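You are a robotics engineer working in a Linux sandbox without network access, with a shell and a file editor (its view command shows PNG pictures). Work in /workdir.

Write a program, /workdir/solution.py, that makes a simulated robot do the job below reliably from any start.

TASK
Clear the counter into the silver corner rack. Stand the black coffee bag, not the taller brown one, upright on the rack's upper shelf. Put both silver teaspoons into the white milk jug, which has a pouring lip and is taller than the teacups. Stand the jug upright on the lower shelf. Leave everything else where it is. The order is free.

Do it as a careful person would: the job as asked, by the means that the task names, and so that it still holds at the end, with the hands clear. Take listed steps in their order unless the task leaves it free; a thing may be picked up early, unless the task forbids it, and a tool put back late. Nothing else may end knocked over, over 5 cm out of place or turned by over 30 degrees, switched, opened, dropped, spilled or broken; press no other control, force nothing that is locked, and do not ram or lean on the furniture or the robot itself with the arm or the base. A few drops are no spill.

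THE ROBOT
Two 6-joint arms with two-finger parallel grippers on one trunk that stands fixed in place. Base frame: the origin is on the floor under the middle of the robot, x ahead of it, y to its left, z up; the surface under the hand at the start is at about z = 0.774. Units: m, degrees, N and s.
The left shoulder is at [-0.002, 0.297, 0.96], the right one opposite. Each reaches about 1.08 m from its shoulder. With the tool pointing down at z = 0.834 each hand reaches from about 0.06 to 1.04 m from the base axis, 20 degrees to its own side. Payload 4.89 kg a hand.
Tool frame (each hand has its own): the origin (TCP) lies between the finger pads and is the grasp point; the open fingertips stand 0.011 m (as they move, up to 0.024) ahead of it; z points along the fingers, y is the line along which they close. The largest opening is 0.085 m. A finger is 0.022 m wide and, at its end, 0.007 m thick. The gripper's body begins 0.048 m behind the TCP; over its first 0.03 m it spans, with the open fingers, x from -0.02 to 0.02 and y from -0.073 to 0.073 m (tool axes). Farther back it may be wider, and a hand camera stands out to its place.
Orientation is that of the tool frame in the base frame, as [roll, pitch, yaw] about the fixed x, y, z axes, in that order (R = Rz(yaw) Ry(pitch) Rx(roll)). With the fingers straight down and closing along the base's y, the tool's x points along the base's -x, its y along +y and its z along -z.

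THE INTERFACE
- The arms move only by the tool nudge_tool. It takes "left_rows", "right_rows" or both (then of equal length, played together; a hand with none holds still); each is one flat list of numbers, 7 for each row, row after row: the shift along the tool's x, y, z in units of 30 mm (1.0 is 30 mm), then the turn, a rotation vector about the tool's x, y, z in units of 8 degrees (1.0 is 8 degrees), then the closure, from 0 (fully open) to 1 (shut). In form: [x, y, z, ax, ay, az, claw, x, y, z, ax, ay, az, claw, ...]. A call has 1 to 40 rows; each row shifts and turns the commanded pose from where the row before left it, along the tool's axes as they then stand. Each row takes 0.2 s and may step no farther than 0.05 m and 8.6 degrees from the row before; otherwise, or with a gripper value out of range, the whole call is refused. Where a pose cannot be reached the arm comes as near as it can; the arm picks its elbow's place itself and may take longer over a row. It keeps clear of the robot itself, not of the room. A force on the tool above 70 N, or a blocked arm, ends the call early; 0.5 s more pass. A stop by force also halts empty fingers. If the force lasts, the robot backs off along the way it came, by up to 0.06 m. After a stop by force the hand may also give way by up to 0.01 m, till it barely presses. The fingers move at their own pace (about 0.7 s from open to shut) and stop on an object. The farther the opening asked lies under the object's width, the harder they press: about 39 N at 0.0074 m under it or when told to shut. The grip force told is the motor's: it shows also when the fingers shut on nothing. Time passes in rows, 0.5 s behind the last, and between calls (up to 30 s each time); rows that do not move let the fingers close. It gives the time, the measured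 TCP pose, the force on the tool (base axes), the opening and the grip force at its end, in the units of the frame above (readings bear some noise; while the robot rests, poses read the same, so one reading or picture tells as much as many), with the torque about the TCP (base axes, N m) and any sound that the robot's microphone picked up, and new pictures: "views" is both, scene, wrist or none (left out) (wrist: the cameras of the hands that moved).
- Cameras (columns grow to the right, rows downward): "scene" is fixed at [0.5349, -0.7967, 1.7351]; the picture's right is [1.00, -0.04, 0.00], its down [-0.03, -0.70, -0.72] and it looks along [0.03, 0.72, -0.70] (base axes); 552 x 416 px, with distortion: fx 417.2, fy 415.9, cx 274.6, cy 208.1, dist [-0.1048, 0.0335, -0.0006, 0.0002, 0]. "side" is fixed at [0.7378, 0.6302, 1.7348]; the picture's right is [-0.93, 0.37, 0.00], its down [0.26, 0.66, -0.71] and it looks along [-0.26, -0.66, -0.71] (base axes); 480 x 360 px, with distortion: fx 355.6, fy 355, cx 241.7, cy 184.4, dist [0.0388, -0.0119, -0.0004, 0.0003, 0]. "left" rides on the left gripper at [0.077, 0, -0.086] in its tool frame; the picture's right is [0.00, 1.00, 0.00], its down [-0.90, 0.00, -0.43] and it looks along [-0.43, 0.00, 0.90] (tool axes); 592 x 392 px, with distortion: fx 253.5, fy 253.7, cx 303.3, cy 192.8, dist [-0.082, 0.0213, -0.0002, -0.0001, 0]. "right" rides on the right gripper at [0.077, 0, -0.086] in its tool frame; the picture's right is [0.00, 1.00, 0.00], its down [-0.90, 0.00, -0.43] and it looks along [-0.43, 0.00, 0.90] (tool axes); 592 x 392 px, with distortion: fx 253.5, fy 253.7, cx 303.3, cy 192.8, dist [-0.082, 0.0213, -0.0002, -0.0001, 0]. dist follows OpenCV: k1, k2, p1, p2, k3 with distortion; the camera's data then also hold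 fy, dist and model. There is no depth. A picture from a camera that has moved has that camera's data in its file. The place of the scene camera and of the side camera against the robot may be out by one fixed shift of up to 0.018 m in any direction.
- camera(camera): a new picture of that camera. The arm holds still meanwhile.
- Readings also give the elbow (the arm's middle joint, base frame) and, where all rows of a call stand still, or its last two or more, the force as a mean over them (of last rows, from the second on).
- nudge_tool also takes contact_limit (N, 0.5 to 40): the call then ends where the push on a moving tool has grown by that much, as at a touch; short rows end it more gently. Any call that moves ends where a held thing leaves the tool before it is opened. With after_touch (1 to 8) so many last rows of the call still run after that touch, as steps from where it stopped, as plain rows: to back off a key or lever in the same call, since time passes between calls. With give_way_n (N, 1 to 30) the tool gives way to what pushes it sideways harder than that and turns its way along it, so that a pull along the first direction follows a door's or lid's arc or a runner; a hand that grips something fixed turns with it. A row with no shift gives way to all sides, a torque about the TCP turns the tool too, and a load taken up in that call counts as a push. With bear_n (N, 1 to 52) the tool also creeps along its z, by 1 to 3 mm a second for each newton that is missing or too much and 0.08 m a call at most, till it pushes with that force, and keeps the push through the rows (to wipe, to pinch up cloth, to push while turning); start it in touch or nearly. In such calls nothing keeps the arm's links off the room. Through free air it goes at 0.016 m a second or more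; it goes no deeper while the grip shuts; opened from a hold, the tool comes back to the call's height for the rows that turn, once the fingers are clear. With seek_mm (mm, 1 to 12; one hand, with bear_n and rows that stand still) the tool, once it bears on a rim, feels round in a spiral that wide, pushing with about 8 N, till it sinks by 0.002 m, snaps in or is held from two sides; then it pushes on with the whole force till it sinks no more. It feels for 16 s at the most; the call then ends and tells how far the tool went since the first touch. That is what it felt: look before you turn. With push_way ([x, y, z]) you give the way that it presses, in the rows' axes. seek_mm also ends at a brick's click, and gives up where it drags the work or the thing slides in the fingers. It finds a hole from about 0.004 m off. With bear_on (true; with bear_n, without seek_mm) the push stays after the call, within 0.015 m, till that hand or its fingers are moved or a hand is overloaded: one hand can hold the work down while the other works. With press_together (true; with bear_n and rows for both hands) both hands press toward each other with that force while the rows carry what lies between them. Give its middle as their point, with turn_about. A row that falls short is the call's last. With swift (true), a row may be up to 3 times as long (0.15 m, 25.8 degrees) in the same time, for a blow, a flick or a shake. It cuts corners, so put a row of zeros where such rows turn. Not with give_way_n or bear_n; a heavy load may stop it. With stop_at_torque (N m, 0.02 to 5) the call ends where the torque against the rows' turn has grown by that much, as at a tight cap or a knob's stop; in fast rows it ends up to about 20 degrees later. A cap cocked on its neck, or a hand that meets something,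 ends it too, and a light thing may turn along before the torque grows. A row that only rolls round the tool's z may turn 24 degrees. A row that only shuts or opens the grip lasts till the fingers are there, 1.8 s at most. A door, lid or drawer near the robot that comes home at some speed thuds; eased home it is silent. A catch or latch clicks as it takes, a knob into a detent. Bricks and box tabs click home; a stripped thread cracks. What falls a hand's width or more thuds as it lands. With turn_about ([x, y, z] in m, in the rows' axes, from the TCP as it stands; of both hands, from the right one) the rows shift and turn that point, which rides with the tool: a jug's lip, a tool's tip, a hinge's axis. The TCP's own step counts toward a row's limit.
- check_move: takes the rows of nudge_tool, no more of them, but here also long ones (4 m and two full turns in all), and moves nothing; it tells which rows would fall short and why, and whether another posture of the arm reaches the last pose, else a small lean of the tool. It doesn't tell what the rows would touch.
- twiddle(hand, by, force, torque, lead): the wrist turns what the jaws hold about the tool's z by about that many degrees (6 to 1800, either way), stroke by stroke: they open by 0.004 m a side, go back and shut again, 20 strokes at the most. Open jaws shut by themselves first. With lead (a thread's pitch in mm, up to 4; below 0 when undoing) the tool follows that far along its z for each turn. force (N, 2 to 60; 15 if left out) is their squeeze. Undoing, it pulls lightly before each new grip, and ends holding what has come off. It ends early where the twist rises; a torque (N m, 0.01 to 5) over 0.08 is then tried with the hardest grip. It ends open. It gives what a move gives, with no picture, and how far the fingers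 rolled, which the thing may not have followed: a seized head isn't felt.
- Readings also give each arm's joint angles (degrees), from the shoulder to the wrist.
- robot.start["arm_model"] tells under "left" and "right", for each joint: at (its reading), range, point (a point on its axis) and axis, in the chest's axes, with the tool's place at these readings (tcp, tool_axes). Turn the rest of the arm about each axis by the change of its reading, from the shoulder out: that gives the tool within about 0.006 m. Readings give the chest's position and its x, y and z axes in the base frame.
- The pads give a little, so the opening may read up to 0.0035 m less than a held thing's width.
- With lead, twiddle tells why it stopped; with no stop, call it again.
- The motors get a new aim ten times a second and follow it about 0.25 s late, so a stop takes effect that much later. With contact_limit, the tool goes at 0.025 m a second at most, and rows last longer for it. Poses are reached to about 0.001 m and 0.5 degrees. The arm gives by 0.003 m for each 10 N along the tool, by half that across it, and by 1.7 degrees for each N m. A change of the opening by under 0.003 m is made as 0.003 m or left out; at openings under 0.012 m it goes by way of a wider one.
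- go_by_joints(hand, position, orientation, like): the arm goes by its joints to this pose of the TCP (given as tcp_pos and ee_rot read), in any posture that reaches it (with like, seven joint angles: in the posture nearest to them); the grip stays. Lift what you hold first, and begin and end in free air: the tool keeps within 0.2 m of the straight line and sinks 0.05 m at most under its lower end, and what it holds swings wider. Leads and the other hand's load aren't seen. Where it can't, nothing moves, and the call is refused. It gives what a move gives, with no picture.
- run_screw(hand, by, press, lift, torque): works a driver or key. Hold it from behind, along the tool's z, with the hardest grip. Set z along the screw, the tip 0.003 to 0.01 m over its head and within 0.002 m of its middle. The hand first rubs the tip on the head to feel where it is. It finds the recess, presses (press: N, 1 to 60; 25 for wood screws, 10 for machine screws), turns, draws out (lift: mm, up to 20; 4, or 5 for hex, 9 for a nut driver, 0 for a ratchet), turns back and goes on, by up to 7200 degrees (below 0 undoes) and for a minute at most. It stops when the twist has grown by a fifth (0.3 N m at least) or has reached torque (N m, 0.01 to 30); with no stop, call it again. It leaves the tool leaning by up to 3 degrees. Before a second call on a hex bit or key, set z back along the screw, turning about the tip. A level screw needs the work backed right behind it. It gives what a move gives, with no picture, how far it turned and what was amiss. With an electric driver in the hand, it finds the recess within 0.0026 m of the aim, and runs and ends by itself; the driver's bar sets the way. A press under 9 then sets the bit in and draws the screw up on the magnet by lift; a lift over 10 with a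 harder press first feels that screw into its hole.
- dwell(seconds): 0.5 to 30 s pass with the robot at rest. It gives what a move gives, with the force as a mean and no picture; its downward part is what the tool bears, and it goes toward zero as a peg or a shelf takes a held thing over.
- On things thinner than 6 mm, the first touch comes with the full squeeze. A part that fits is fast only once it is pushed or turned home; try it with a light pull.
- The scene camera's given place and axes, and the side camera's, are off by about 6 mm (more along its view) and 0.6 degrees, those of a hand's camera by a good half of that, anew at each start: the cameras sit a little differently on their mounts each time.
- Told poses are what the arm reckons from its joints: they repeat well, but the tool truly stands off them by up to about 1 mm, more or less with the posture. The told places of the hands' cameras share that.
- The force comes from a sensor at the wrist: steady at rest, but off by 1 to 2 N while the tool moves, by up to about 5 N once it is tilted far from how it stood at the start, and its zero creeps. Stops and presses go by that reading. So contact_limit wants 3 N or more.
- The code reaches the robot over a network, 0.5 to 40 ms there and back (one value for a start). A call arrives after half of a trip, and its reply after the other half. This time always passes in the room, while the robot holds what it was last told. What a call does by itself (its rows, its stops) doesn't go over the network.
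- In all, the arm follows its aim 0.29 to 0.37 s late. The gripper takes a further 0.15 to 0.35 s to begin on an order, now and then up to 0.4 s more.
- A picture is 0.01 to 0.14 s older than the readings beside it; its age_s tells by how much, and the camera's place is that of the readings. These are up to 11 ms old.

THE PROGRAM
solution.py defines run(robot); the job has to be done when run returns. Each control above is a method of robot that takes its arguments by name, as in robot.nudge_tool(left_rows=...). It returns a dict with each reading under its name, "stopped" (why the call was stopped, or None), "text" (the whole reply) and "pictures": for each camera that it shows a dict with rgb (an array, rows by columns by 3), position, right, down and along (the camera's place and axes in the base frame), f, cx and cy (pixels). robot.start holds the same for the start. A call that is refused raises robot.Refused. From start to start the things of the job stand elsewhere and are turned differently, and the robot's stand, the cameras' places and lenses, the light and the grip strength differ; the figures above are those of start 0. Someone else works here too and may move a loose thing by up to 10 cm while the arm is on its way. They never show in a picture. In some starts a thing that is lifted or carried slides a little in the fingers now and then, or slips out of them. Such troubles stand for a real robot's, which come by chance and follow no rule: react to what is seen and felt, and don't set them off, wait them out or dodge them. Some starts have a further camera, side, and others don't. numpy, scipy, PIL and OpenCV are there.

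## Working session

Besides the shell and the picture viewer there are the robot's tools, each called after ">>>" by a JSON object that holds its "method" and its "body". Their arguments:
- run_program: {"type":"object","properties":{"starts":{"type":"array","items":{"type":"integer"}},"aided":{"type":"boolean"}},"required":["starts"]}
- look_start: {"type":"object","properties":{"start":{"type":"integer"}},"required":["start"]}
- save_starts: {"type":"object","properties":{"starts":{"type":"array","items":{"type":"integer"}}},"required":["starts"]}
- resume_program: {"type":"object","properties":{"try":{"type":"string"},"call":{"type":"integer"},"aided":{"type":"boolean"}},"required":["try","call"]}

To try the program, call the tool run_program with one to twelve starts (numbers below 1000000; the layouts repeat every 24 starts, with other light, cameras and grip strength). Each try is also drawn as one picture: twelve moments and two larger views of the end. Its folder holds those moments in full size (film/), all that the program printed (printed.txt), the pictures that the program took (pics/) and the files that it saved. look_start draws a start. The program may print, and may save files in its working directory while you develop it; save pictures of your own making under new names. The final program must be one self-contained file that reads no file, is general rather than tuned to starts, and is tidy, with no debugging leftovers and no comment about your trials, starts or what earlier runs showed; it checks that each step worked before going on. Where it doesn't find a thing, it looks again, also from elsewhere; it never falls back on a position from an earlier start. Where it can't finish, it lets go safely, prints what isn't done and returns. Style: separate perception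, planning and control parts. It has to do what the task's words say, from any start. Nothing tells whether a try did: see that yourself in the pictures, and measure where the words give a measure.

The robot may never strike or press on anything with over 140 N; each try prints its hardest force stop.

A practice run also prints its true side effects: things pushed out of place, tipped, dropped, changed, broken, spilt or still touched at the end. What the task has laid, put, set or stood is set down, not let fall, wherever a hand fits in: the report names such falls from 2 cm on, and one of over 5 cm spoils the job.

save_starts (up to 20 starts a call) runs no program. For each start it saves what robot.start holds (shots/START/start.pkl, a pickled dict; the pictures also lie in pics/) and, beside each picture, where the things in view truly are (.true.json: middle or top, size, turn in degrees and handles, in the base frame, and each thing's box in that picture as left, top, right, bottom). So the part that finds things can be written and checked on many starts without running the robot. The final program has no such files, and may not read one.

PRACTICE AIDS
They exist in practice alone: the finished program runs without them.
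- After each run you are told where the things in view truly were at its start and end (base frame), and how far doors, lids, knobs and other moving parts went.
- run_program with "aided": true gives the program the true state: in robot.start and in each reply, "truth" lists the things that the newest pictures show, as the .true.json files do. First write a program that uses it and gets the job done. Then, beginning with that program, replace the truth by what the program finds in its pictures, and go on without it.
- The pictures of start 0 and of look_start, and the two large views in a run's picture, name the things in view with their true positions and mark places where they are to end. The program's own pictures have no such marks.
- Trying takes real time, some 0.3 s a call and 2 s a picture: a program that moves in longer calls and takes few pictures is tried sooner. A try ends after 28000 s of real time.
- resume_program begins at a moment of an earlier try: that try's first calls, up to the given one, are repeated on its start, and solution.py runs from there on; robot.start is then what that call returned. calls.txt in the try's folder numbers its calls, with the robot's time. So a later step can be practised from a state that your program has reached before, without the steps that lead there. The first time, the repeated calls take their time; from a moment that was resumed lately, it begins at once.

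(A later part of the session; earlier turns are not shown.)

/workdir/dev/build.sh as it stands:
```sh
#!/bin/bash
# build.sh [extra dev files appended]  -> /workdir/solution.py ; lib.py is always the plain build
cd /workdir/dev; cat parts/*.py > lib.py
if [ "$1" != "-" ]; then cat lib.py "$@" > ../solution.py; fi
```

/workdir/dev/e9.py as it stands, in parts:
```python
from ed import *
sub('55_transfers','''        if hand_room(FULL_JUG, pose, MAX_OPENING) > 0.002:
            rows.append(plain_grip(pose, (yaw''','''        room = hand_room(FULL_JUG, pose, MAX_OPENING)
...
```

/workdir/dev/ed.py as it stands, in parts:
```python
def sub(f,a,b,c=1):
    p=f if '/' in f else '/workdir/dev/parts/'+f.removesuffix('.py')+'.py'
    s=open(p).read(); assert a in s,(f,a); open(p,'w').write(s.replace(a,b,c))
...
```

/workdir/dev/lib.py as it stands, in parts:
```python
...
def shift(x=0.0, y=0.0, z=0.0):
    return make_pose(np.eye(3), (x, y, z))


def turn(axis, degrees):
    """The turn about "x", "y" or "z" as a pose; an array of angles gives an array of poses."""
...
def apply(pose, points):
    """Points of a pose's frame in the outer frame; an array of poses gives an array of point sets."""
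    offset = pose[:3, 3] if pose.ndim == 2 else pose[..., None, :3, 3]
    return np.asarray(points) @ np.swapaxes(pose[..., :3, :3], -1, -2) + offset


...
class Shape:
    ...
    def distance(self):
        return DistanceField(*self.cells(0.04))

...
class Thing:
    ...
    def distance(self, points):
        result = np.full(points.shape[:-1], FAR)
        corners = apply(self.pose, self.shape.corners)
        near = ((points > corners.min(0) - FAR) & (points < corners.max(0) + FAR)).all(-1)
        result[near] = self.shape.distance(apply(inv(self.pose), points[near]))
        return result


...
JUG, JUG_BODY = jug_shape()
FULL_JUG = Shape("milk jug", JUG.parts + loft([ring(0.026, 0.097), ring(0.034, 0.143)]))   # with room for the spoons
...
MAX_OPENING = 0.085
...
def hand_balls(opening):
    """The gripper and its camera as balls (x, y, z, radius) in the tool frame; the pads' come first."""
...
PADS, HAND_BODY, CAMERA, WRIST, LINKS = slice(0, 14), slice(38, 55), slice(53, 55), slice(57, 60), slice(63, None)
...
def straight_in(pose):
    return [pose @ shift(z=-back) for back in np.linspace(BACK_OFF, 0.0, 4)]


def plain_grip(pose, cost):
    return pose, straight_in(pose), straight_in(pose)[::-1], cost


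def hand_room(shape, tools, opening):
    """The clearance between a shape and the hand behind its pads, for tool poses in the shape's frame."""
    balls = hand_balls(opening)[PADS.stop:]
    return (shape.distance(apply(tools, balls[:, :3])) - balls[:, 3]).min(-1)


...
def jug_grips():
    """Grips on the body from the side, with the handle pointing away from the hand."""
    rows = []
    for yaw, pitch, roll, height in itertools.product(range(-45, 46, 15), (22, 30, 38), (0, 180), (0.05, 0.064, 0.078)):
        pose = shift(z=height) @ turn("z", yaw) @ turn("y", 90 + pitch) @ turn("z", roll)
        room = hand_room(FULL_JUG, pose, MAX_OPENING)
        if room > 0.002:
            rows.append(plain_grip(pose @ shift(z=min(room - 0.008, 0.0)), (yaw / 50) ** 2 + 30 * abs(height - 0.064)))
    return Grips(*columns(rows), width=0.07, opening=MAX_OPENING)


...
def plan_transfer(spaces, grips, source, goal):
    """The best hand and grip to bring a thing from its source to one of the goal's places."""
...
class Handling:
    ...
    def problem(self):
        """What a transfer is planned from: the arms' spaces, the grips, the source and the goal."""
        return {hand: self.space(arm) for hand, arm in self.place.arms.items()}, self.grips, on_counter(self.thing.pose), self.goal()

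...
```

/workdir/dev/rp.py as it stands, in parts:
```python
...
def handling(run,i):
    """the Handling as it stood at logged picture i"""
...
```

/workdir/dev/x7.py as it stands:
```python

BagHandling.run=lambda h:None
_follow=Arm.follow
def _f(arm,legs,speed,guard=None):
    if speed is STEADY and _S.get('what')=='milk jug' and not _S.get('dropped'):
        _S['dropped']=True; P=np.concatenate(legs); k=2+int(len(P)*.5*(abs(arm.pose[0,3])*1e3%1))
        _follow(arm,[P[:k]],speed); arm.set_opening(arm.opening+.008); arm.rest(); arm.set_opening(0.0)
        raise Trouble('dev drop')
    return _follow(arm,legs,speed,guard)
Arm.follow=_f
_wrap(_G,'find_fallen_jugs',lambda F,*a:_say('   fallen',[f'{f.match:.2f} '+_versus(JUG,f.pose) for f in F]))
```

```bash
cd /workdir/dev; cat ed.py; cat > e11.py <<'EOF'
from ed import *
sub('55_transfers', '''    for yaw, pitch, roll, height in itertools.product(range(-45, 46, 15), (22, 30, 38), (0, 180), (0.05, 0.064, 0.078)):
        pose = shift(z=height) @ turn("z", yaw) @ turn("y", 90 + pitch) @ turn("z", roll)
        room = hand_room(FULL_JUG, pose, MAX_OPENING)
        if room > 0.002:
            rows.append(plain_grip(pose @ shift(z=min(room - 0.008, 0.0)), (yaw / 50) ** 2 + 30 * abs(height - 0.064)))
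''','''    for yaw, pitch, roll, height in itertools.product(range(-60, 61, 15), (8, 22, 30, 38), (0, 180), (0.05, 0.064, 0.078)):
        pose = shift(z=height) @ turn("z", yaw) @ turn("y", 90 + pitch) @ turn("z", roll)
        room, at_need = hand_room(FULL_JUG, pose, MAX_OPENING), abs(yaw) > 45 or pitch < 22
        if room > 0.002:
            rows.append(plain_grip(pose @ shift(z=min(room - 0.008, 0.0)), (yaw / 50) ** 2 + 30 * abs(height - 0.064) + 6 * at_need))
''')
EOF
python e11.py; ./build.sh -; cat rp.py; cat > t58.py <<'EOF'
from rp import *
import time
G=jug_grips(); print(len(G.poses))
for p,c in zip(G.poses,G.costs):
    d=min((JUG.distance(apply(q,hand_balls(.085)[PADS,:3]))).min() for q in straight_in(p))
    if c>5: print(np.round(p[:3,2],2), round(c,1), round(d,4),end=' | ')
W,e,h=handling('37_139',44); h.fall=h.thing.pose; t=time.time(); print(plan_transfer(*h.problem()),time.time()-t)
EOF
export OMP_NUM_THREADS=1; python t58.py
```

```text
def sub(f,a,b,c=1):
    p=f if '/' in f else '/workdir/dev/parts/'+f.removesuffix('.py')+'.py'
    s=open(p).read(); assert a in s,(f,a); open(p,'w').write(s.replace(a,b,c))
def between(f,a,b,new):
    """replace from the start of a up to (not including) b; b=None: to the end"""
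    p=f if '/' in f else '/workdir/dev/parts/'+f.removesuffix('.py')+'.py'
    s=open(p).read(); i=s.index(a); j=len(s) if b is None else s.index(b,i+len(a)); open(p,'w').write(s[:i]+new+s[j:])
"""replay helpers: workplace(run) rebuilds the Workplace from a run's log on a kinematic stand-in robot"""
import os,sys,time,resource
from dv import *
import lib
class Fake:
    class Refused(Exception): pass
    def __init__(s,n):
        s.start,s.th=load(n if n<40 else n%24); s.r=dict(s.start); s.r['stopped']=None
        s.K={h:Kinematics(h,s.start['arm_model'][h],shift(*s.start['chest position'])) for h in HANDS}
        s.T={h:make_pose(Rotation.from_euler('xyz',s.start[h+'_ee_rot'],degrees=True).as_matrix(),s.start[h+'_tcp_pos']) for h in HANDS}
    def put(s,h,T,o):
        s.T[h]=T; s.r[h+'_tcp_pos']=T[:3,3].tolist(); s.r[h+'_ee_rot']=Rotation.from_matrix(T[:3,:3]).as_euler('xyz',degrees=True)
        s.r[h+'_joint angles']=np.insert(s.K[h].inverse(T),2,0); s.r[h+'_opening']=o
    def dwell(s,**k): return dict(s.r)
    def nudge_tool(s,**k):
        for h in HANDS:
            for r in np.reshape(k.get(h+'_rows',[]),(-1,7)):
                assert norm(r[:3])*.03<=.05 and norm(r[3:6])*8<=8.6,r
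                s.T[h]=s.T[h]@twist(np.r_[r[:3]*.03,r[3:6]*8])
            if h+'_rows' in k: s.put(h,s.T[h],.085*(1-r[6]))
        return dict(s.r)
def goto(W,e):
    for h,(P,q,o) in e['arms'].items(): W.robot.put(h,P,o); W.robot.r[h+'_joint angles']=np.insert(q,2,0)
    for a in W.arms.values(): a.reading=dict(W.robot.r); a.asked_opening=a.opening
def shot(W,i):
    e=W.log[i]; goto(W,e); W.robot.camera=lambda camera:dict(pictures={camera:e['pic']}); return W.eyes.shoot(W.arms[e['cam']])
def view(W,i): return W.eyes.view(shot(W,i))
def workplace(run,cache=True):
    R=Fake(int(run.split('start')[1])); W=Workplace(R); W.robot=R; W.log=log(run); f=f'/workdir/runs/{run}/wp.pkl'
    if cache and os.path.exists(f):
        W.eyes.mounts,P,cl,W.scene.spots,W.scene.wall=pickle.load(open(f,'rb'))
        T=[p is not None and Thing(s,p) or None for s,p in zip((RACK,BROWN_BAG,BAG,JUG,SPOON,SPOON),P)]
        W.found=Inventory(*T[:4],T[4:]); W.scene.things=W.found.things; W.scene.counter=P[0][2,3]
        W.scene.clutter=DistanceField(np.unpackbits(cl[0],count=np.prod(cl[1])).reshape(cl[1])>0,*cl[2:]); return W
    S=[shot(W,i) for i,e in enumerate(W.log) if e['tag']=='survey']; W.eyes.calibrate(S); cache or mem('calib')
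    V=[W.eyes.view(s) for s in S]; cache or mem('views'); F=W.found=take_inventory(V); cache or mem('inv'); V=past(V,F.things,7)
    W.scene=Scene(F.rack.pose[2,3],find_wall(V,F.rack.pose),F.things,*map_clutter(V,F)); c=W.scene.clutter; cache or mem('clutter')
    pickle.dump((W.eyes.mounts,[t and t.pose for t in (F.rack,F.brown_bag,F.bag,F.jug,*F.spoons)],(np.packbits(c.values<=0),c.values.shape,c.origin,c.step),W.scene.spots,W.scene.wall),open(f,'wb'))
    return W
def true_workplace(n):
    R=Fake(n); W=Workplace(R); W.robot=R; W.scene,T=true_scene(R.th); W.found=Inventory(T['rack'],T['brown'],T.get('bag'),T.get('jug'),T['spoons'])
    for h,a in W.arms.items(): R.put(h,a.kinematics.forward(a.home),.085)
    for a in W.arms.values(): a.reading=dict(R.r)
    return W
def survey_views(run,n=12):
    W=workplace(run); return W,[view(W,i) for i,e in enumerate(W.log[:n]) if e['tag'] in('survey','start') and e['cam'] in HANDS],true_workplace(int(run.split('start')[1]))
exec(open('/workdir/dev/tracing.py').read().split("def _say")[1].split('\n',1)[1].split('class _Robot')[0]); _S={}
SH={'corner rack':RACK,'brown coffee bag':BROWN_BAG,'black coffee bag':BAG,'milk jug':JUG,'teaspoon':SPOON}
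def seen(W,*ids):
    """views as Handling.views gives them, and the expected pose"""
    e=W.log[ids[-1]]; _S['truth']=e['truth']; th=Thing(SH[e['what']],e['expect'])
    return unhidden([view(W,i) for i in ids],[Thing(SH[n],p) for n,p in e['things'] if n in SH and not np.allclose(p,th.pose)],th.middle),th.pose
versus=_versus
def handling(run,i):
    """the Handling as it stood at logged picture i"""
    W=workplace('%03d_start%s'%(int(run.split('_')[0]),run.split('_')[1])); e=W.log[i]; goto(W,e); _S['truth']=e['truth']
    W.scene.things=T=[Thing(SH[n],p) for n,p in e['things'] if n in SH]; F=W.found
    F.rack,F.jug=[[t for t in T if t.shape is s][0] for s in (RACK,JUG)]; th=[t for t in T if np.allclose(t.pose,e['expect'])][0]
    if sum(t.shape is SPOON for t in T)<2: F.jug.shape=FULL_JUG
    np.set_printoptions(precision=3,suppress=True,linewidth=200)
    return W,e,{'b':BagHandling,'m':JugHandling,'t':SpoonHandling}[e['what'][0]](W,th)
176
[ 0.5  -0.86 -0.14] 7.9 0.008 | [ 0.5  -0.86 -0.14] 7.4 0.0103 | [ 0.5  -0.86 -0.14] 7.9 0.0079 | [ 0.5  -0.86 -0.14] 7.9 0.008 | [ 0.5  -0.86 -0.14] 7.4 0.0103 | [ 0.5  -0.86 -0.14] 7.9 0.0079 | [ 0.46 -0.8  -0.37] 7.9 0.0084 | [ 0.46 -0.8  -0.37] 7.4 0.0108 | [ 0.46 -0.8  -0.37] 7.9 0.009 | [ 0.46 -0.8  -0.37] 7.9 0.0084 | [ 0.46 -0.8  -0.37] 7.4 0.0108 | [ 0.46 -0.8  -0.37] 7.9 0.009 | [ 0.43 -0.75 -0.5 ] 7.9 0.009 | [ 0.43 -0.75 -0.5 ] 7.4 0.0105 | [ 0.43 -0.75 -0.5 ] 7.9 0.0106 | [ 0.43 -0.75 -0.5 ] 7.9 0.0084 | [ 0.43 -0.75 -0.5 ] 7.4 0.0105 | [ 0.43 -0.75 -0.5 ] 7.9 0.0106 | [ 0.39 -0.68 -0.62] 7.4 0.0108 | [ 0.39 -0.68 -0.62] 7.9 0.0105 | [ 0.39 -0.68 -0.62] 7.9 0.008 | [ 0.39 -0.68 -0.62] 7.4 0.0108 | [ 0.39 -0.68 -0.62] 7.9 0.0105 | [ 0.7  -0.7  -0.14] 7.2 0.009 | [ 0.7  -0.7  -0.14] 6.8 0.0105 | [ 0.7  -0.7  -0.14] 7.2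 0.0135 | [ 0.7  -0.7  -0.14] 7.2 0.009 | [ 0.7  -0.7  -0.14] 6.8 0.0105 | [ 0.7  -0.7  -0.14] 7.2 0.0135 | [ 0.86 -0.5  -0.14] 6.8 0.009 | [ 0.86 -0.5  -0.14] 6.4 0.0108 | [ 0.86 -0.5  -0.14] 6.8 0.0135 | [ 0.86 -0.5  -0.14] 6.8 0.009 | [ 0.86 -0.5  -0.14] 6.4 0.0108 | [ 0.86 -0.5  -0.14] 6.8 0.0135 | [ 0.96 -0.26 -0.14] 6.5 0.008 | [ 0.96 -0.26 -0.14] 6.1 0.01 | [ 0.96 -0.26 -0.14] 6.5 0.0132 | [ 0.96 -0.26 -0.14] 6.5 0.008 | [ 0.96 -0.26 -0.14] 6.1 0.01 | [ 0.96 -0.26 -0.14] 6.5 0.0132 | [ 0.99  0.   -0.14] 6.4 0.0075 | [ 0.99  0.   -0.14] 6.0 0.01 | [ 0.99  0.   -0.14] 6.4 0.0127 | [ 0.99  0.   -0.14] 6.4 0.0075 | [ 0.99  0.   -0.14] 6.0 0.01 | [ 0.99  0.   -0.14] 6.4 0.0127 | [ 0.96  0.26 -0.14] 6.5 0.008 | [ 0.96  0.26 -0.14] 6.1 0.01 | [ 0.96  0.26 -0.14] 6.5 0.0132 | [ 0.96  0.26 -0.14] 6.5 0.008 | [ 0.96  0.26 -0.14] 6.1 0.01 | [ 0.96  0.26 -0.14] 6.5 0.0132 | [ 0.86  0.5  -0.14] 6.8 0.009 | [ 0.86  0.5  -0.14] 6.4 0.0108 | [ 0.86  0.5  -0.14] 6.8 0.0135 | [ 0.86  0.5  -0.14] 6.8 0.009 | [ 0.86  0.5  -0.14] 6.4 0.0108 | [ 0.86  0.5  -0.14] 6.8 0.0135 | [ 0.7   0.7  -0.14] 7.2 0.009 | [ 0.7   0.7  -0.14] 6.8 0.0105 | [ 0.7   0.7  -0.14] 7.2 0.0135 | [ 0.7   0.7  -0.14] 7.2 0.009 | [ 0.7   0.7  -0.14] 6.8 0.0105 | [ 0.7   0.7  -0.14] 7.2 0.0135 | [ 0.5   0.86 -0.14] 7.9 0.008 | [ 0.5   0.86 -0.14] 7.4 0.0103 | [ 0.5   0.86 -0.14] 7.9 0.0079 | [ 0.5   0.86 -0.14] 7.9 0.008 | [ 0.5   0.86 -0.14] 7.4 0.0103 | [ 0.5   0.86 -0.14] 7.9 0.0079 | [ 0.46  0.8  -0.37] 7.9 0.0084 | [ 0.46  0.8  -0.37] 7.4 0.0108 | [ 0.46  0.8  -0.37] 7.9 0.009 | [ 0.46  0.8  -0.37] 7.9 0.0084 | [ 0.46  0.8  -0.37] 7.4 0.0108 | [ 0.46  0.8  -0.37] 7.9 0.009 | [ 0.43  0.75 -0.5 ] 7.9 0.009 | [ 0.43  0.75 -0.5 ] 7.4 0.0105 | [ 0.43  0.75 -0.5 ] 7.9 0.0106 | [ 0.43  0.75 -0.5 ] 7.9 0.0084 | [ 0.43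  0.75 -0.5 ] 7.4 0.0105 | [ 0.43  0.75 -0.5 ] 7.9 0.0106 | [ 0.39  0.68 -0.62] 7.4 0.0108 | [ 0.39  0.68 -0.62] 7.9 0.0105 | [ 0.39  0.68 -0.62] 7.9 0.008 | [ 0.39  0.68 -0.62] 7.4 0.0108 | [ 0.39  0.68 -0.62] 7.9 0.0105 | Transfer(cost=np.float64(21.63198375166467), hand='right', grip=np.int64(5), stopovers=None) 1.2388384342193604
```

```bash
cd /workdir/dev; ./build.sh tracing.py x7.py; cat tr.sh
```

```text
#!/bin/bash
# tr.sh run start... : compact trace (section filter in $S: regex of the '==' line)
r=$(printf %03d $1); shift
for s in "$@"; do echo "--- $s"; awk -v S="${S:-.}" '/ == /{p=($0~S)} p' /workdir/runs/${r}_start$s/trace.txt | sed -E 's/^([0-9]+)s\/[0-9]+ +/\1 /; s/true-seen //; s/open //; s/stopped in row //; s/\((left|right) hand\): //; s/the force on the tool changed by as much as was asked; the ?c?/touch/; s/; the commanded pose is now the( measured o?)?//; s/array//; s/  +/ /g; s/\. / /g; s/\.\]/]/; s/\[ /[/g; s/ tilt (0|None)\/0//; s/track_//' | uniq | awk '/weigh/{printf "w%s@%s ", $3,substr($5,3); next} {print}' | grep -Ev "${X:-^$}" | cut -c1-${W:-300}; done
```

>>> {"method": "run_program", "body": {"starts": [130,132,135,139,125,127,129,134], "aided": true}}

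```text
start 130: the program ran to its end; ended at 654 s after 287 calls; force stops 0; side effects: none; picture: runs/038_start130/film.png
truly, at the start (base frame, m): coffee bag middle [0.876, -0.265, 0.891], turned 22.0 degrees; corner rack upper shelf top [0.879, 0.004, 1.039], turned -89.0 degrees; teaspoon middle [0.298, -0.126, 0.783], turned 70.0 degrees; milk jug middle [0.593, 0.131, 0.825], turned 49.0 degrees; teaspoon middle [0.291, 0.399, 0.783], turned -46.0 degrees; corner rack lower shelf top [0.879, 0.004, 0.789], turned -89.0 degrees
truly, at the end (base frame, m): coffee bag middle [0.876, -0.265, 0.891], turned 22.0 degrees; corner rack upper shelf top [0.879, 0.004, 1.039], turned -89.0 degrees; teaspoon middle [0.829, -0.009, 0.858], turned -10.0 degrees; milk jug middle [0.857, -0.02, 0.839], turned -19.0 degrees; teaspoon middle [0.822, -0.015, 0.862], turned -8.0 degrees; corner rack lower shelf top [0.879, 0.004, 0.789], turned -89.0 degrees
truly, parts that move: kitchen scale tare button slides from 0 (shut) to 2 (open) mm: -0 at the start, -0 to -0 on the way, -0 at the end
Done: the black coffee bag on the upper shelf.
Done: the first teaspoon in the jug.
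teaspoon: the right arm fell short
Done: the second teaspoon in the jug.
milk jug: dev drop
milk jug: it is not where it was expected
milk jug: it is not where it was expected
Done: the jug on the lower shelf.

start 132: the program ran to its end; ended at 887 s after 402 calls; force stops 0; side effects: none; picture: runs/038_start132/film.png
truly, at the start (base frame, m): coffee bag middle [0.925, -0.092, 0.896], turned 56.0 degrees; corner rack upper shelf top [0.905, 0.16, 1.044], turned -87.0 degrees; teaspoon middle [0.34, 0.113, 0.787], turned 38.0 degrees; milk jug middle [0.657, 0.262, 0.83], turned 136.0 degrees; teaspoon middle [0.356, 0.292, 0.787], turned 114.0 degrees; corner rack lower shelf top [0.905, 0.16, 0.794], turned -87.0 degrees
truly, at the end (base frame, m): coffee bag middle [0.925, -0.092, 0.896], turned 56.0 degrees; corner rack upper shelf top [0.905, 0.16, 1.044], turned -87.0 degrees; teaspoon middle [0.883, 0.133, 0.868], turned 157.0 degrees; milk jug middle [0.885, 0.149, 0.844], turned 33.0 degrees; teaspoon middle [0.761, 0.385, 0.785], turned -157.0 degrees; corner rack lower shelf top [0.905, 0.16, 0.794], turned -87.0 degrees
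truly, parts that move: kitchen scale tare button slides from 0 (shut) to 2 (open) mm: -0 at the start, -0 to -0 on the way, -0 at the end
Done: the black coffee bag on the upper shelf.
Done: the first teaspoon in the jug.
Done: the second teaspoon in the jug.
milk jug: dev drop
teaspoon: the fingers did not get it by its edges
teaspoon: the fingers did not get it by its edges
teaspoon: the fingers did not get it by its edges
teaspoon: the fingers did not get it by its edges
teaspoon: the fingers did not get it by its edges
teaspoon: the fingers did not get it by its edges
teaspoon: the fingers did not get it by its edges
milk jug: the fingers did not get it by its edges
Done: the jug on the lower shelf.

start 135: the program ran to its end; ended at 598 s after 260 calls; force stops 0; side effects: none; picture: runs/038_start135/film.png
truly, at the start (base frame, m): coffee bag middle [0.842, -0.362, 0.894], turned 165.0 degrees; corner rack upper shelf top [0.9, -0.077, 1.041], turned -93.0 degrees; teaspoon middle [0.348, -0.256, 0.785], turned 75.0 degrees; milk jug middle [0.616, -0.059, 0.828], turned 2.0 degrees; teaspoon middle [0.469, 0.192, 0.785], turned 165.0 degrees; corner rack lower shelf top [0.9, -0.077, 0.791], turned -93.0 degrees
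truly, at the end (base frame, m): coffee bag middle [0.842, -0.362, 0.894], turned 165.0 degrees; corner rack upper shelf top [0.9, -0.077, 1.041], turned -93.0 degrees; teaspoon middle [0.866, -0.123, 0.862], turned 99.0 degrees; milk jug middle [0.862, -0.094, 0.841], turned 89.0 degrees; teaspoon middle [0.86, -0.129, 0.861], turned 105.0 degrees; corner rack lower shelf top [0.9, -0.077, 0.791], turned -93.0 degrees
truly, parts that move: kitchen scale tare button slides from 0 (shut) to 2 (open) mm: -0 at the start, -0 to -0 on the way, -0 at the end
Done: the black coffee bag on the upper shelf.
Done: the first teaspoon in the jug.
Done: the second teaspoon in the jug.
milk jug: dev drop
milk jug: it is nowhere to be seen
Done: the jug on the lower shelf.

start 139: the program ran to its end; ended at 347 s after 148 calls; force stops 0; side effects: none; picture: runs/038_start139/film.png
truly, at the start (base frame, m): coffee bag middle [0.933, 0.071, 0.897], turned 3.0 degrees; corner rack upper shelf top [0.863, 0.291, 1.045], turned -85.0 degrees; teaspoon middle [0.377, -0.008, 0.788], turned 12.0 degrees; milk jug middle [0.575, 0.31, 0.831], turned 72.0 degrees; teaspoon middle [0.346, 0.368, 0.788], turned -167.0 degrees; corner rack lower shelf top [0.863, 0.291, 0.795], turned -85.0 degrees
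truly, at the end (base frame, m): coffee bag middle [0.933, 0.071, 0.897], turned 3.0 degrees; corner rack upper shelf top [0.863, 0.291, 1.045], turned -85.0 degrees; teaspoon middle [0.839, 0.251, 0.865], turned 147.0 degrees; milk jug middle [0.827, 0.268, 0.845], turned 96.0 degrees; teaspoon middle [0.825, 0.26, 0.864], turned -92.0 degrees; corner rack lower shelf top [0.863, 0.291, 0.795], turned -85.0 degrees
truly, parts that move: kitchen scale tare button slides from 0 (shut) to 2 (open) mm: -0 at the start, -0 to -0 on the way, -0 at the end
Done: the black coffee bag on the upper shelf.
Done: the first teaspoon in the jug.
Done: the second teaspoon in the jug.
milk jug: dev drop
Done: the jug on the lower shelf.

start 125: the program ran to its end; ended at 619 s after 264 calls; force stops 0; side effects: none; picture: runs/038_start125/film.png
truly, at the start (base frame, m): coffee bag middle [0.819, -0.393, 0.892], turned -64.0 degrees; corner rack upper shelf top [0.899, -0.107, 1.04], turned -95.0 degrees; teaspoon middle [0.37, -0.098, 0.784], turned 60.0 degrees; milk jug middle [0.517, -0.043, 0.826], turned -159.0 degrees; teaspoon middle [0.488, 0.248, 0.784], turned 178.0 degrees; corner rack lower shelf top [0.899, -0.107, 0.79], turned -95.0 degrees
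truly, at the end (base frame, m): coffee bag middle [0.819, -0.393, 0.892], turned -64.0 degrees; corner rack upper shelf top [0.899, -0.107, 1.04], turned -95.0 degrees; teaspoon middle [0.857, -0.152, 0.862], turned 69.0 degrees; milk jug middle [0.876, -0.142, 0.84], turned -6.0 degrees; teaspoon middle [0.848, -0.151, 0.862], turned 79.0 degrees; corner rack lower shelf top [0.899, -0.107, 0.79], turned -95.0 degrees
truly, parts that move: kitchen scale tare button slides from 0 (shut) to 2 (open) mm: -0 at the start, -0 to -0 on the way, -0 at the end
Done: the black coffee bag on the upper shelf.
teaspoon: the jug has moved
Done: the first teaspoon in the jug.
teaspoon: stopped in row 10 (left hand): the held thing left the tool; the commanded pose is now the measured one
Done: the second teaspoon in the jug.
milk jug: dev drop
Done: the jug on the lower shelf.

start 127: the program ran to its end; ended at 461 s after 200 calls; force stops 0; side effects: none; picture: runs/038_start127/film.png
truly, at the start (base frame, m): coffee bag middle [0.822, -0.268, 0.879], turned 163.0 degrees; corner rack upper shelf top [0.85, -0.021, 1.027], turned -92.0 degrees; teaspoon middle [0.384, -0.17, 0.77], turned -98.0 degrees; milk jug middle [0.571, 0.023, 0.813], turned 59.0 degrees; teaspoon middle [0.361, 0.075, 0.77], turned -127.0 degrees; corner rack lower shelf top [0.85, -0.021, 0.777], turned -92.0 degrees
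truly, at the end (base frame, m): coffee bag middle [0.822, -0.268, 0.879], turned 163.0 degrees; corner rack upper shelf top [0.85, -0.021, 1.027], turned -92.0 degrees; teaspoon middle [0.806, -0.076, 0.849], turned 128.0 degrees; milk jug middle [0.81, -0.039, 0.827], turned 93.0 degrees; teaspoon middle [0.809, -0.074, 0.849], turned 126.0 degrees; corner rack lower shelf top [0.85, -0.021, 0.777], turned -92.0 degrees
truly, parts that move: kitchen scale tare button slides from 0 (shut) to 2 (open) mm: -0 at the start, -0 to -0 on the way, -0 at the end
Done: the black coffee bag on the upper shelf.
Done: the first teaspoon in the jug.
Done: the second teaspoon in the jug.
milk jug: dev drop
Done: the jug on the lower shelf.

start 129: the program ran to its end; ended at 1404 s after 665 calls; force stops 0; side effects: none; picture: runs/038_start129/film.png
truly, at the start (base frame, m): coffee bag middle [0.804, -0.339, 0.89], turned 93.0 degrees; corner rack upper shelf top [0.833, -0.039, 1.037], turned -92.0 degrees; teaspoon middle [0.254, -0.25, 0.781], turned -149.0 degrees; milk jug middle [0.495, -0.035, 0.824], turned 169.0 degrees; teaspoon middle [0.288, 0.085, 0.781], turned -92.0 degrees; corner rack lower shelf top [0.833, -0.039, 0.787], turned -92.0 degrees
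truly, at the end (base frame, m): coffee bag middle [0.804, -0.339, 0.89], turned 93.0 degrees; corner rack upper shelf top [0.833, -0.039, 1.037], turned -92.0 degrees; teaspoon middle [0.569, -0.032, 0.781], turned 171.0 degrees; milk jug middle [0.795, -0.058, 0.837], turned 88.0 degrees; teaspoon middle [0.558, -0.059, 0.781], turned 175.0 degrees; corner rack lower shelf top [0.833, -0.039, 0.787], turned -92.0 degrees
truly, parts that move: kitchen scale tare button slides from 0 (shut) to 2 (open) mm: -0 at the start, -0 to -0 on the way, -0 at the end
Done: the black coffee bag on the upper shelf.
teaspoon: the fingers did not get it by its edges
teaspoon: stopped in row 8 (left hand): the held thing left the tool; the commanded pose is now the measured one
Done: the first teaspoon in the jug.
teaspoon: it is not where it was expected
teaspoon: it has turned over in the fingers
teaspoon: it is not where it was expected
Done: the second teaspoon in the jug.
milk jug: dev drop
teaspoon: it is not where it was expected
teaspoon: it is not where it was expected
teaspoon: it is nowhere to be seen
teaspoon: it is nowhere to be seen
teaspoon: it is nowhere to be seen
teaspoon: it is nowhere to be seen
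teaspoon: it is nowhere to be seen
teaspoon: it is nowhere to be seen
teaspoon: it is nowhere to be seen
milk jug: it is nowhere to be seen
Done: the jug on the lower shelf.

start 134: the program ran to its end; ended at 523 s after 219 calls; force stops 0; side effects: none; picture: runs/038_start134/film.png
truly, at the start (base frame, m): coffee bag middle [0.816, -0.322, 0.884], turned -176.0 degrees; corner rack upper shelf top [0.851, -0.08, 1.032], turned -91.0 degrees; teaspoon middle [0.285, 0.045, 0.775], turned -136.0 degrees; milk jug middle [0.59, 0.049, 0.818], turned -15.0 degrees; teaspoon middle [0.429, 0.326, 0.775], turned 60.0 degrees; corner rack lower shelf top [0.851, -0.08, 0.782], turned -91.0 degrees
truly, at the end (base frame, m): coffee bag middle [0.816, -0.322, 0.884], turned -176.0 degrees; corner rack upper shelf top [0.851, -0.08, 1.032], turned -91.0 degrees; teaspoon middle [0.796, -0.111, 0.853], turned 33.0 degrees; milk jug middle [0.831, -0.116, 0.832], turned -1.0 degrees; teaspoon middle [0.806, -0.12, 0.852], turned 29.0 degrees; corner rack lower shelf top [0.851, -0.08, 0.782], turned -91.0 degrees
truly, parts that move: kitchen scale tare button slides from 0 (shut) to 2 (open) mm: -0 at the start, -0 to -0 on the way, -0 at the end
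Done: the black coffee bag on the upper shelf.
Done: the first teaspoon in the jug.
teaspoon: stopped in row 12 (left hand): the held thing left the tool; the commanded pose is now the measured one
teaspoon: the fingers did not get it by its edges
Done: the second teaspoon in the jug.
milk jug: dev drop
Done: the jug on the lower shelf.
```

```bash
cd /workdir/dev; ./tr.sh 38 132 | tail -75 | cut -c1-200
```

```text
529 #81 spoon 0.60/0.9 moved 7 [95 5 -2] yaw -180 tilt 150/0
531 #82 spoon 0.59/0.9 moved 6 [96 -5 -2] yaw 171 tilt 150/0
533 #83 spoon 0.58/0.9 moved 7 [96 4 -2] yaw -180 tilt 150/0
536 #84 spoon 0.52/1.0 moved 1 [96 3 -2] yaw 179 tilt 150/0
538 stop 11 touch [0.7, 0.3, 0.9] 0.0175
543 TROUBLE the fingers did not get it by its edges in take/shut
560 #87 find_spoons ['0.67/3.0 [0.68 0.341 0.78 ] 31']
560 plan left 5.5 [0.57 -0 -0.82]
560 delivery (([0.545, 0.19 , 0.856]), 60, 3)
569 #88 spoon 0.61/1.0 moved 4 [95 4 -2] yaw 179 tilt 150/0
571 #89 spoon 0.59/0.9 moved 6 [95 -6 -2] yaw 169 tilt 150/0
573 #90 spoon 0.58/0.9 moved 6 [96 2 -2] yaw 178 tilt 150/0
575 #91 spoon 0.51/1.0 moved 1 [96 1 -2] yaw 177 tilt 150/0
578 stop 11 touch [0.9, -0.3, 0.9] 0.0183
582 TROUBLE the fingers did not get it by its edges in take/shut
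600 #94 find_spoons ['0.67/3.0 [0.678 0.342 0.78 ] 29']
600 plan left 6.0 [0.57 -0 -0.82]
600 delivery (([0.545, 0.19 , 0.856]), 60, 3)
608 #95 spoon 0.59/0.9 moved 7 [96 -5 -2] yaw 169 tilt 150/0
610 #96 spoon 0.60/0.9 moved 8 [96 1 -2] yaw 177 tilt 150/0
612 #97 spoon 0.54/1.0 moved 1 [97 1 -2] yaw 177 tilt 150/0
614 #98 spoon 0.52/1.0 moved 1 [96 1 -2] yaw 177 tilt 150/0
617 stop 10 touch [0.7, -0.5, 1.1] 0.0175
621 TROUBLE the fingers did not get it by its edges in take/shut
639 #101 find_spoons ['0.66/3.0 [0.678 0.342 0.78 ] 29']
639 plan left 6.5 [0.57 -0 -0.82]
639 delivery (([0.545, 0.19 , 0.856]), 60, 3)
646 #102 spoon 0.60/1.0 moved 4 [96 3 -2] yaw 179 tilt 150/0
649 #103 spoon 0.60/0.9 moved 7 [95 -7 -3] yaw 169 tilt 150/0
651 #104 spoon 0.57/0.9 moved 6 [97 2 -3] yaw 178 tilt 150/0
653 #105 spoon 0.52/1.0 moved 3 [93 0 -3] yaw 176 tilt 150/0
656 stop 11 touch [1.3, -0.9, 1.0] 0.0175
660 TROUBLE the fingers did not get it by its edges in take/shut
679 #108 find_spoons ['0.66/3.0 [0.679 0.341 0.78 ] 30']
679 plan left 7.0 [0.47 -0 -0.88]
679 delivery (([0.546, 0.19 , 0.856]), 70, 3)
687 #109 spoon 0.59/1.0 moved 4 [96 2 -2] yaw 178 tilt 150/0
689 #110 spoon 0.59/0.9 moved 2 [96 0 -2] yaw 175 tilt 150/0
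691 #111 spoon 0.56/0.9 moved 6 [96 6 -2] yaw -178 tilt 150/0
694 #112 spoon 0.51/0.8 moved 2 [95 4 -2] yaw -180 tilt 150/0
696 stop 10 touch [0.9, -0.4, 0.6] 0.0183
700 TROUBLE the fingers did not get it by its edges in take/shut
718 #115 find_spoons ['0.67/3.0 [0.678 0.342 0.78 ] 30']
718 plan left 7.0 [0.57 -0 -0.82]
718 delivery (([0.545, 0.19 , 0.856]), 60, 3)
726 #116 spoon 0.59/1.0 moved 4 [96 1 -2] yaw 178 tilt 150/0
728 #117 spoon 0.57/0.9 moved 7 [94 9 -2] yaw -174 tilt 150/0
730 #118 spoon 0.58/0.8 moved 6 [97 2 -3] yaw 178 tilt 150/0
732 #119 spoon 0.53/0.8 moved 7 [94 -5 -3] yaw 170 tilt 150/0
735 stop 11 touch [1.3, -0.6, 1.2] 0.0175
740 TROUBLE the fingers did not get it by its edges in take/shut
757 #122 find_spoons ['0.66/3.0 [0.68 0.34 0.78] 32']
757 plan left 7.5 [0.47 -0 -0.88]
757 delivery (([0.546, 0.19 , 0.856]), 70, 3)
765 #123 spoon 0.60/1.0 moved 4 [96 1 -2] yaw 176 tilt 150/0
767 #124 spoon 0.58/1.0 moved 4 [92 2 -2] yaw 177 tilt 150/0
770 #125 spoon 0.57/0.8 moved 6 [93 -5 -2] yaw 169 tilt 150/0
772 #126 spoon 0.55/0.8 moved 7 [96 1 -2] yaw 177 tilt 150/0
775 stop 11 touch [1.1, -1.2, 0.6] 0.0175
779 TROUBLE the fingers did not get it by its edges in take/shut
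796 #129 find_spoons ['0.67/3.0 [0.68 0.339 0.78 ] 33']
796 TROUBLE the fingers did not get it by its edges in 
812 #132 find_jugs ['0.55/3.0 [0.546 0.186 0.781] -60']
812 plan left 7.8 [0.75 -0.43 -0.5 ]
812 delivery (([0.869, 0.139, 0.794]), 33, 2)
824 #133 jug 0.50/1.0 moved 6 [-5 3 -1] yaw -0
826 #134 jug 0.54/1.0 moved 3 [-4 1 -1] yaw -1
828 #135 jug 0.57/1.0 moved 2 [-3 1 -2] yaw 1
830 #136 jug 0.59/0.8 moved 0 [-1 0 -2] yaw -0
832 delivery (([0.869, 0.139, 0.794]), 33, 2)
851 #138 held 0.42/1.2 [2 0 -2 0 -0 -0] [1 -0 -1.] yaw 1
868 stop 14 touch [0.2, -1.5, 0.4] 0.0683
868 down dz 1.0 0.0683
874 #140 jug 0.43/1.7 moved 1 [1 -1 -0] yaw 1
887 end
```

```bash
cd /workdir/dev; cat parts/34_things.py
```

```text
# =============================================================================
# Perception: the things of the job
# =============================================================================

NO_OFFSET = np.zeros((1, 3))
LOOSE = (0.01, 0.01, 0.01, 10.0, 10.0, 10.0)    # how far off a first guess at a fallen thing's pose may be


@dataclass
class Fit:
    pose: np.ndarray
    match: float    # how well the outline lies on edges, up to 1
    seen: float     # how many whole outlines the views show together


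def edge_match(views, shape, pose, offsets=NO_OFFSET):
    """The match and the seen amount of a shape's outline, for each of some small offsets from a pose."""
    match, seen = np.zeros((2, len(offsets)))
    for view in views:
        if view.sees(apply(pose, shape.skin[::3])).any():
            edges = outline(view, shape, pose)
            edges = edges[::len(edges.points) // 100 + 1]
            pixels = view.project(apply(pose, edges.points) + offsets[:, None])
            clear = sample(view.clear, pixels) > 0.99
            match += (clear * (sample(view.edges, pixels) * doubled(edges.normals)).sum(-1)).mean(1)
            seen += clear.mean(1)
    return match / (seen + 0.1), seen


def best_match(views, shape, poses, offsets=NO_OFFSET):
    """The best of some poses, each moved by each of the offsets."""
    matches = np.array([edge_match(views, shape, pose, offsets)[0] for pose in poses])
    i, j = np.unravel_index(matches.argmax(), matches.shape)
    return shift(*offsets[j]) @ poses[i]


def fit_edges(views, shape, pose_of, freedoms, reaches=(4, 3, 2, 2), polarity=0):
    """Draw an outline onto the pictures' edges; pose_of takes as many values, each of a likely size of 1."""
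    values = np.zeros(freedoms)
    views = [view for view in views if view.sees(apply(pose_of(values), shape.skin[::3])).any()]
    for reach in reaches:
        matrix, pull = np.eye(freedoms), -values
        for view in views:
            more = edge_equations(view, pose_of, values, outline(view, shape, pose_of(values)), polarity, reach)
            matrix, pull = matrix + 0.2 * more[0], pull + 0.2 * more[1]
        values = values + np.linalg.solve(matrix, pull)
    match, seen = edge_match(views, shape, pose_of(values))
    return Fit(pose_of(values), match[0], seen[0])


def fit_standing(views, shape, pose, **options):
    def moved(values):
        return shift(*values[:3] * (0.01, 0.01, 0.0005)) @ pose @ turn("z", 10 * values[3])

    return fit_edges(views, shape, moved, 4, **options)


def fit_held(views, shape, tool, hold, play):
    """The fit of a thing that may have slid and turned between the fingers; play tells by how much it commonly does."""
    views, play, fits = [view.no_finer_than(0.0005 + 0.006 * shape.middle[2], tool[:3, 3]) for view in views], np.array(play), []
    ahead = unit(np.cross(tool[:3, 1], UP))
    for sunk, turned in ((1, 1), (10, 2), (10, 14)):
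        poses = tool @ turn("y", span(turned, 0.3 + turned / 30) * play[4]) @ inv(hold)
        slides = lattice(np.arange(-sunk, 1.1, 0.5), span(turned / 2, 1.0)).reshape(-1, 2) @ (UP, ahead) * play[0]
        start = inv(tool) @ best_match(views, shape, poses, slides)
        fits.append(fit_edges(views, shape, lambda values: tool @ twist(values * play) @ start, 6))
    return max(fits, key=lambda fit: fit.match - 0.02 * math.log1p(norm(untwist(inv(tool) @ fit.pose @ hold) / play) ** 2))


def corrected(pose, seen, eye):
    """A pose as set right by a single look, which tells little about the distance from the eye."""
    ray = unit(pose[:3, 3] - eye) * (1, 1, 0)
    return shift(*ray * ((pose - seen)[:3, 3] @ ray)) @ seen


def level_offsets(reach, step):
    return lattice(span(reach, step), span(reach, step), [0.0]).reshape(-1, 3)


def average(views, images, points):
    """The mean of the views' images at points, which tends to 0 where few views see them."""
    total = count = 0
    batches = np.array_split(points, points.size // 100000 + 1)
    for view, image in zip(views, images):
        pixels = np.concatenate([np.float32(view.project(batch)) for batch in batches])
        clear = sample(view.clear, pixels).reshape(points.shape[:-1] + (1,) * (image.ndim - 2))
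        total, count = total + clear * sample(image, pixels), count + clear
    return total / (count + 0.2)


def peaks(scores, places, count, apart):
    """The indices of the highest scores whose places are some way apart."""
    scores, places = scores.ravel().copy(), places.reshape(-1, 3)
    for _ in range(count):
        if scores.max(initial=0) <= 0:
            return
        index = scores.argmax()
        yield index
        scores[norm(places - places[index], axis=1) < apart] = 0


def overlap(shape, pose, other):
    """Whether two poses of a shape cannot be those of two things."""
    return (shape.distance(apply(inv(pose) @ other, shape.skin)) < 0.005).mean() > 0.3


def distinct(fits, shape):
    """The fits, best first, without those that lie on a better one."""
    kept = []
    for fit in sorted(fits, key=lambda fit: -fit.match):
        if not any(overlap(shape, other.pose, fit.pose) for other in kept):
            kept.append(fit)
    return kept


SEARCH_STEP = 0.003
TEXTURE_NOISE = 0.07


def search_area(middle, reach):
    """A grid of places at the middle's height."""
    return middle + lattice(span(reach[0], SEARCH_STEP), span(reach[1], SEARCH_STEP), [0.0])[:, :, 0]


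def spoon_look(points, gleam):
    """How a lying spoon shows in a view's texture at points of its frame, and where that can be relied on.

    The stem gleams more or less (0 to 1), a soft shadow runs round stem and bowl, and a highlight wanders in the bowl.
    """
    x, y = points[..., 0], points[..., 1]
    stem = np.hypot(x - np.clip(x, -0.066, 0.022), y)
    bowl = np.hypot((x - 0.047) / 0.0255, y / 0.018)
    shadow = np.maximum(np.interp(x, (-0.07, -0.02), (0.3, 0.7)) * bell(stem / 0.012), 0.8 * bell((bowl / 1.3) ** 2))
    light = gleam * bell(stem / 0.0036) - shadow
    busy = np.maximum((0.25 + 0.75 * gleam) * bell(stem / (0.014 - 0.005 * gleam)), bell((bowl / 1.24) ** 1.5))
    near = (stem < 0.024) | (bowl < 1.9)
    return np.stack([light, busy], axis=-1), np.stack([near & (bowl > 0.8), near], axis=-1)


def spoon_match(views, poses):
    """The correlation of the views with a lying spoon's look, for an array of poses."""
    points = lattice(span(0.096, 0.003), span(0.034, 0.002), [0.0]).reshape(-1, 3)
    points[:, 2] = np.interp(points[:, 0], (-0.07, 0.005, 0.02, 0.035), (0.002, 0.012, 0.013, 0.007))
    looks, near = spoon_look(points, np.array([[0.2], [0.55], [1.0]]))
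    looks, points, near = looks[:, None, near[:, 1]], apply(poses, points[near[:, 1]]), near[near[:, 1]]
    weights = np.any([view.sees(points) for view in views], axis=0)[..., None] * near / near.sum(0)

    def centred(values):
        return values - (weights * values).sum(-2, keepdims=True) / (weights.sum(-2, keepdims=True) + 1e-9)

    looks, seen = centred(looks), centred(average(views, [view.texture for view in views], points))
    spreads = (weights * looks ** 2).sum(-2) * ((weights * seen ** 2).sum(-2) + TEXTURE_NOISE ** 2)
    return ((weights * looks * seen).sum(-2) / np.sqrt(spreads + 1e-9) * weights.sum(-2) ** 0.25).mean(-1).max(0)


def fit_spoon(views, pose):
    views = [view for view in views if view.sees(apply(pose, SPOON.skin)).any()] or views[:1]
    for step in (0.002, 0.002, 0.002, 0.001, 0.0004):
        moves = lattice(span(4 * step, 2 * step), span(step, step), span(1200 * step, 1200 * step)).reshape(-1, 3)
        poses = np.array([pose @ shift(x, y) @ turn("z", yaw) for x, y, yaw in moves])
        matches = spoon_match(views, poses)
        pose = poses[matches.argmax()]
    return Fit(pose, matches.max(), sum(view.sees(apply(pose, SPOON.skin)).mean() for view in views))


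def track_spoon(views, pose):
    fit = fit_spoon(views, pose)
    return replace(fit, pose=fit_standing(views, SPOON, fit.pose).pose)


def find_spoons(views, area):
    """Fits of a spoon wherever the counter looks most like one, best first."""
    seen = average(views, [view.texture for view in views], area + SPOON.middle)
    yaws = np.arange(0, 360, 8)
    looks, nears = spoon_look(apply(turn("z", -yaws)[:, None], search_area(np.zeros(3), (0.096, 0.096))), 0.55)
    scores = np.zeros((len(yaws), area.size // 3), np.float32)
    for i, channel in itertools.product(range(len(yaws)), range(2)):
        image, look, near = seen[..., channel], looks[i, ..., channel], nears[i, ..., channel]
        mean = near / near.sum()
        variance = cv2.filter2D(image ** 2, -1, mean) - cv2.filter2D(image, -1, mean) ** 2
        product = cv2.filter2D(image, -1, (look - look[near].mean()) / look[near].std() * mean)
        scores[i] += (product / np.sqrt(variance + TEXTURE_NOISE ** 2)).ravel() / 2
    guesses = [shift(*area.reshape(-1, 3)[index]) @ turn("z", yaws[scores[:, index].argmax()])
               for index in peaks(scores.max(0) - 0.25, area, 6, 0.05)]
    return distinct([fit for fit in (fit_spoon(views, guess) for guess in guesses) if fit.match > 0.61], SPOON)


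def find_handle(views, jug):
    """The fit of a spoon that leans in the jug, by its handle over the rim."""
    options = lattice(np.arange(0.0, 360.0, 4.0), (0.019, 0.023, 0.027, 0.031), (8, 13, 18, 23, 28), span(12, 6)).reshape(-1, 4)
    azimuth, radius, lean, skew = options.T
    at_rim = np.tile(shift(z=JUG.mouth[0, 2]), (len(options), 1, 1))
    at_rim[:, 0, 3] = radius
    poses = jug @ turn("z", azimuth) @ at_rim @ turn("x", skew) @ turn("y", 90 + lean) @ shift(0.028, 0.0, -0.007)
    points = apply(poses, lattice(np.linspace(-0.066, -0.022, 12), (-0.003, 0.003), [0.007]).reshape(-1, 3))
    match, seen = np.zeros((2, len(poses)))
    for view in views:
        pixels = view.project(points)
        clear = sample(view.clear, pixels)
        match -= (clear * (sample(view.edges, pixels) * doubled(unit(pixels[:, -2] - pixels[:, 0]))[:, None]).sum(-1)).mean(1)
        seen += clear.mean(1)
    best = np.argmax(match / (seen + 0.3))
    return Fit(poses[best], match[best] / (seen[best] + 0.1), seen[best])


def fit_jug(views, shape, pose):
    """Refine the pose of the jug or its body, be it standing or fallen."""
    if tilt(pose) < 1:
        return fit_standing(views, shape, pose)
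    return fit_edges(views, shape, lambda values: pose @ shift(*shape.middle) @ twist(values * LOOSE) @ shift(*-shape.middle), 6,
                     (5, 4, 4, 3, 2, 2))


def track_jug(views, pose):
    views = [view.no_finer_than(0.0009, pose[:3, 3]) for view in views]
    return fit_jug(views, JUG, best_match(views, JUG, [pose], level_offsets(0.006, 0.002)))


def find_jugs(views, area, attitudes=(shift(),)):
    """Fits of the jug, best first, wherever its body shows in one of the attitudes (poses over a spot of the area)."""
    column = area[:, :, None] + np.outer((0.02, 0.035, 0.05), UP)
    spots = area[average(views, (1 - view.plain for view in views), column).mean(-1) > 0.5]
    tiles = np.unique(np.floor(spots / 0.1), axis=0, return_inverse=True)[1].ravel()
    scores, fits = np.zeros((len(attitudes), len(spots))), []
    for tile, (i, attitude) in itertools.product(np.unique(tiles), enumerate(attitudes)):
        here = spots[tiles == tile]
        scores[i, tiles == tile] = edge_match(views, JUG_BODY, shift(*here.mean(0)) @ attitude, here - here.mean(0))[0]
    for index in peaks(scores.max(0), spots, 6, 0.02):
        body = fit_jug(views, JUG_BODY, shift(*spots[index]) @ attitudes[scores[:, index].argmax()]).pose
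        fits.append(fit_jug(views, JUG, best_match(views, JUG, body @ turn("z", np.arange(0, 360, 7.5)))))
    return distinct([fit for fit in fits if fit.match > 0.36 and fit.seen > 1.2], JUG)


def find_fallen_jugs(views, area):
    """Fits of the jug as it leans on something or lies on its side."""
    attitudes = [turn("z", heading) @ JUG_BODY.resting(turn("y", lean), (0.0, 0.0, 0.035))
                 for lean, count in ((17, 6), (35, 12), (55, 16), (75, 18), (95, 20)) for heading in np.arange(count) * 360 / count]
    return find_jugs(views, area[::2, ::2], attitudes)


def redness(views, pose):
    """How much the red outweighs the green on a bag's body."""
    body = apply(pose, box(span(0.02, 0.01), span(0.01, 0.01), np.arange(0.03, 0.14, 0.02)))
    red, green, blue = np.median(average(views, (view.rgb / view.white for view in views), body), axis=0)
    return 3 * (red - green) / (red + green + blue + 1e-3)


def track_bag(views, pose):
    """The black bag's fit. It may have slumped a little; the pose is the one that puts its belly right."""
    views = [view.no_finer_than(0.0013, pose[:3, 3]) for view in views]
    start = best_match(views, BAG, pose @ turn("z", span(5, 5)), level_offsets(0.012, 0.003))

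    def slumped(values):
        shear = np.eye(4)
        shear[:3, 2] += values[3:] * (0.01, 0.03, 0.01)
        return start @ shift(*values[:2] * 0.01) @ turn("z", 8 * values[2]) @ shear

    fit = fit_edges(views, BAG, slumped, 6, (5, 4, 3, 2), polarity=1)
    upright = shift(z=pose[2, 3]) @ turn("z", bearing(fit.pose[:3, 0]))
    x, y, _ = apply(fit.pose, BAG_BELLY) - apply(upright, BAG_BELLY)
    return replace(fit, pose=shift(x, y) @ upright)


def stirred(before, after, bag):
    """The share of a bag's area in which two views from the same place differ."""
    area = before.cover(bag.parts)
    near = cv2.dilate(area, disc(15)) * before.clear * after.clear
    return (near * (abs(blur(after.grey - before.grey, 1.5)) > 0.3)).sum() / ((near * area).sum() + 500)


def find_bags(views, area, shape=BAG):
    """Fits of the black or of the brown bag wherever something dark and tall stands, best first."""
    area = area[::2, ::2]
    column = area[:, :, None] + np.outer((0.03, 0.07, 0.11, 0.15), UP)
    dark = blur(average(views, (np.clip((0.85 - view.grey) / 0.3, 0, 1) for view in views), column).mean(-1), 3.0)
    fits = []
    for index in peaks(dark - 0.3, area, 7, 0.08):
        guesses = shift(*area.reshape(-1, 3)[index]) @ turn("z", np.arange(0, 360, 7.5))
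        fits.append(fit_standing(views, shape, best_match(views, shape, guesses, level_offsets(0.036, 0.004)), polarity=1))
    fits = [fit for fit in fits if fit.match > 0.3 and fit.seen > 0.9]
    return distinct([fit for fit in fits if (redness(views, fit.pose) > 0.11) == (shape is BROWN_BAG)], shape)
```

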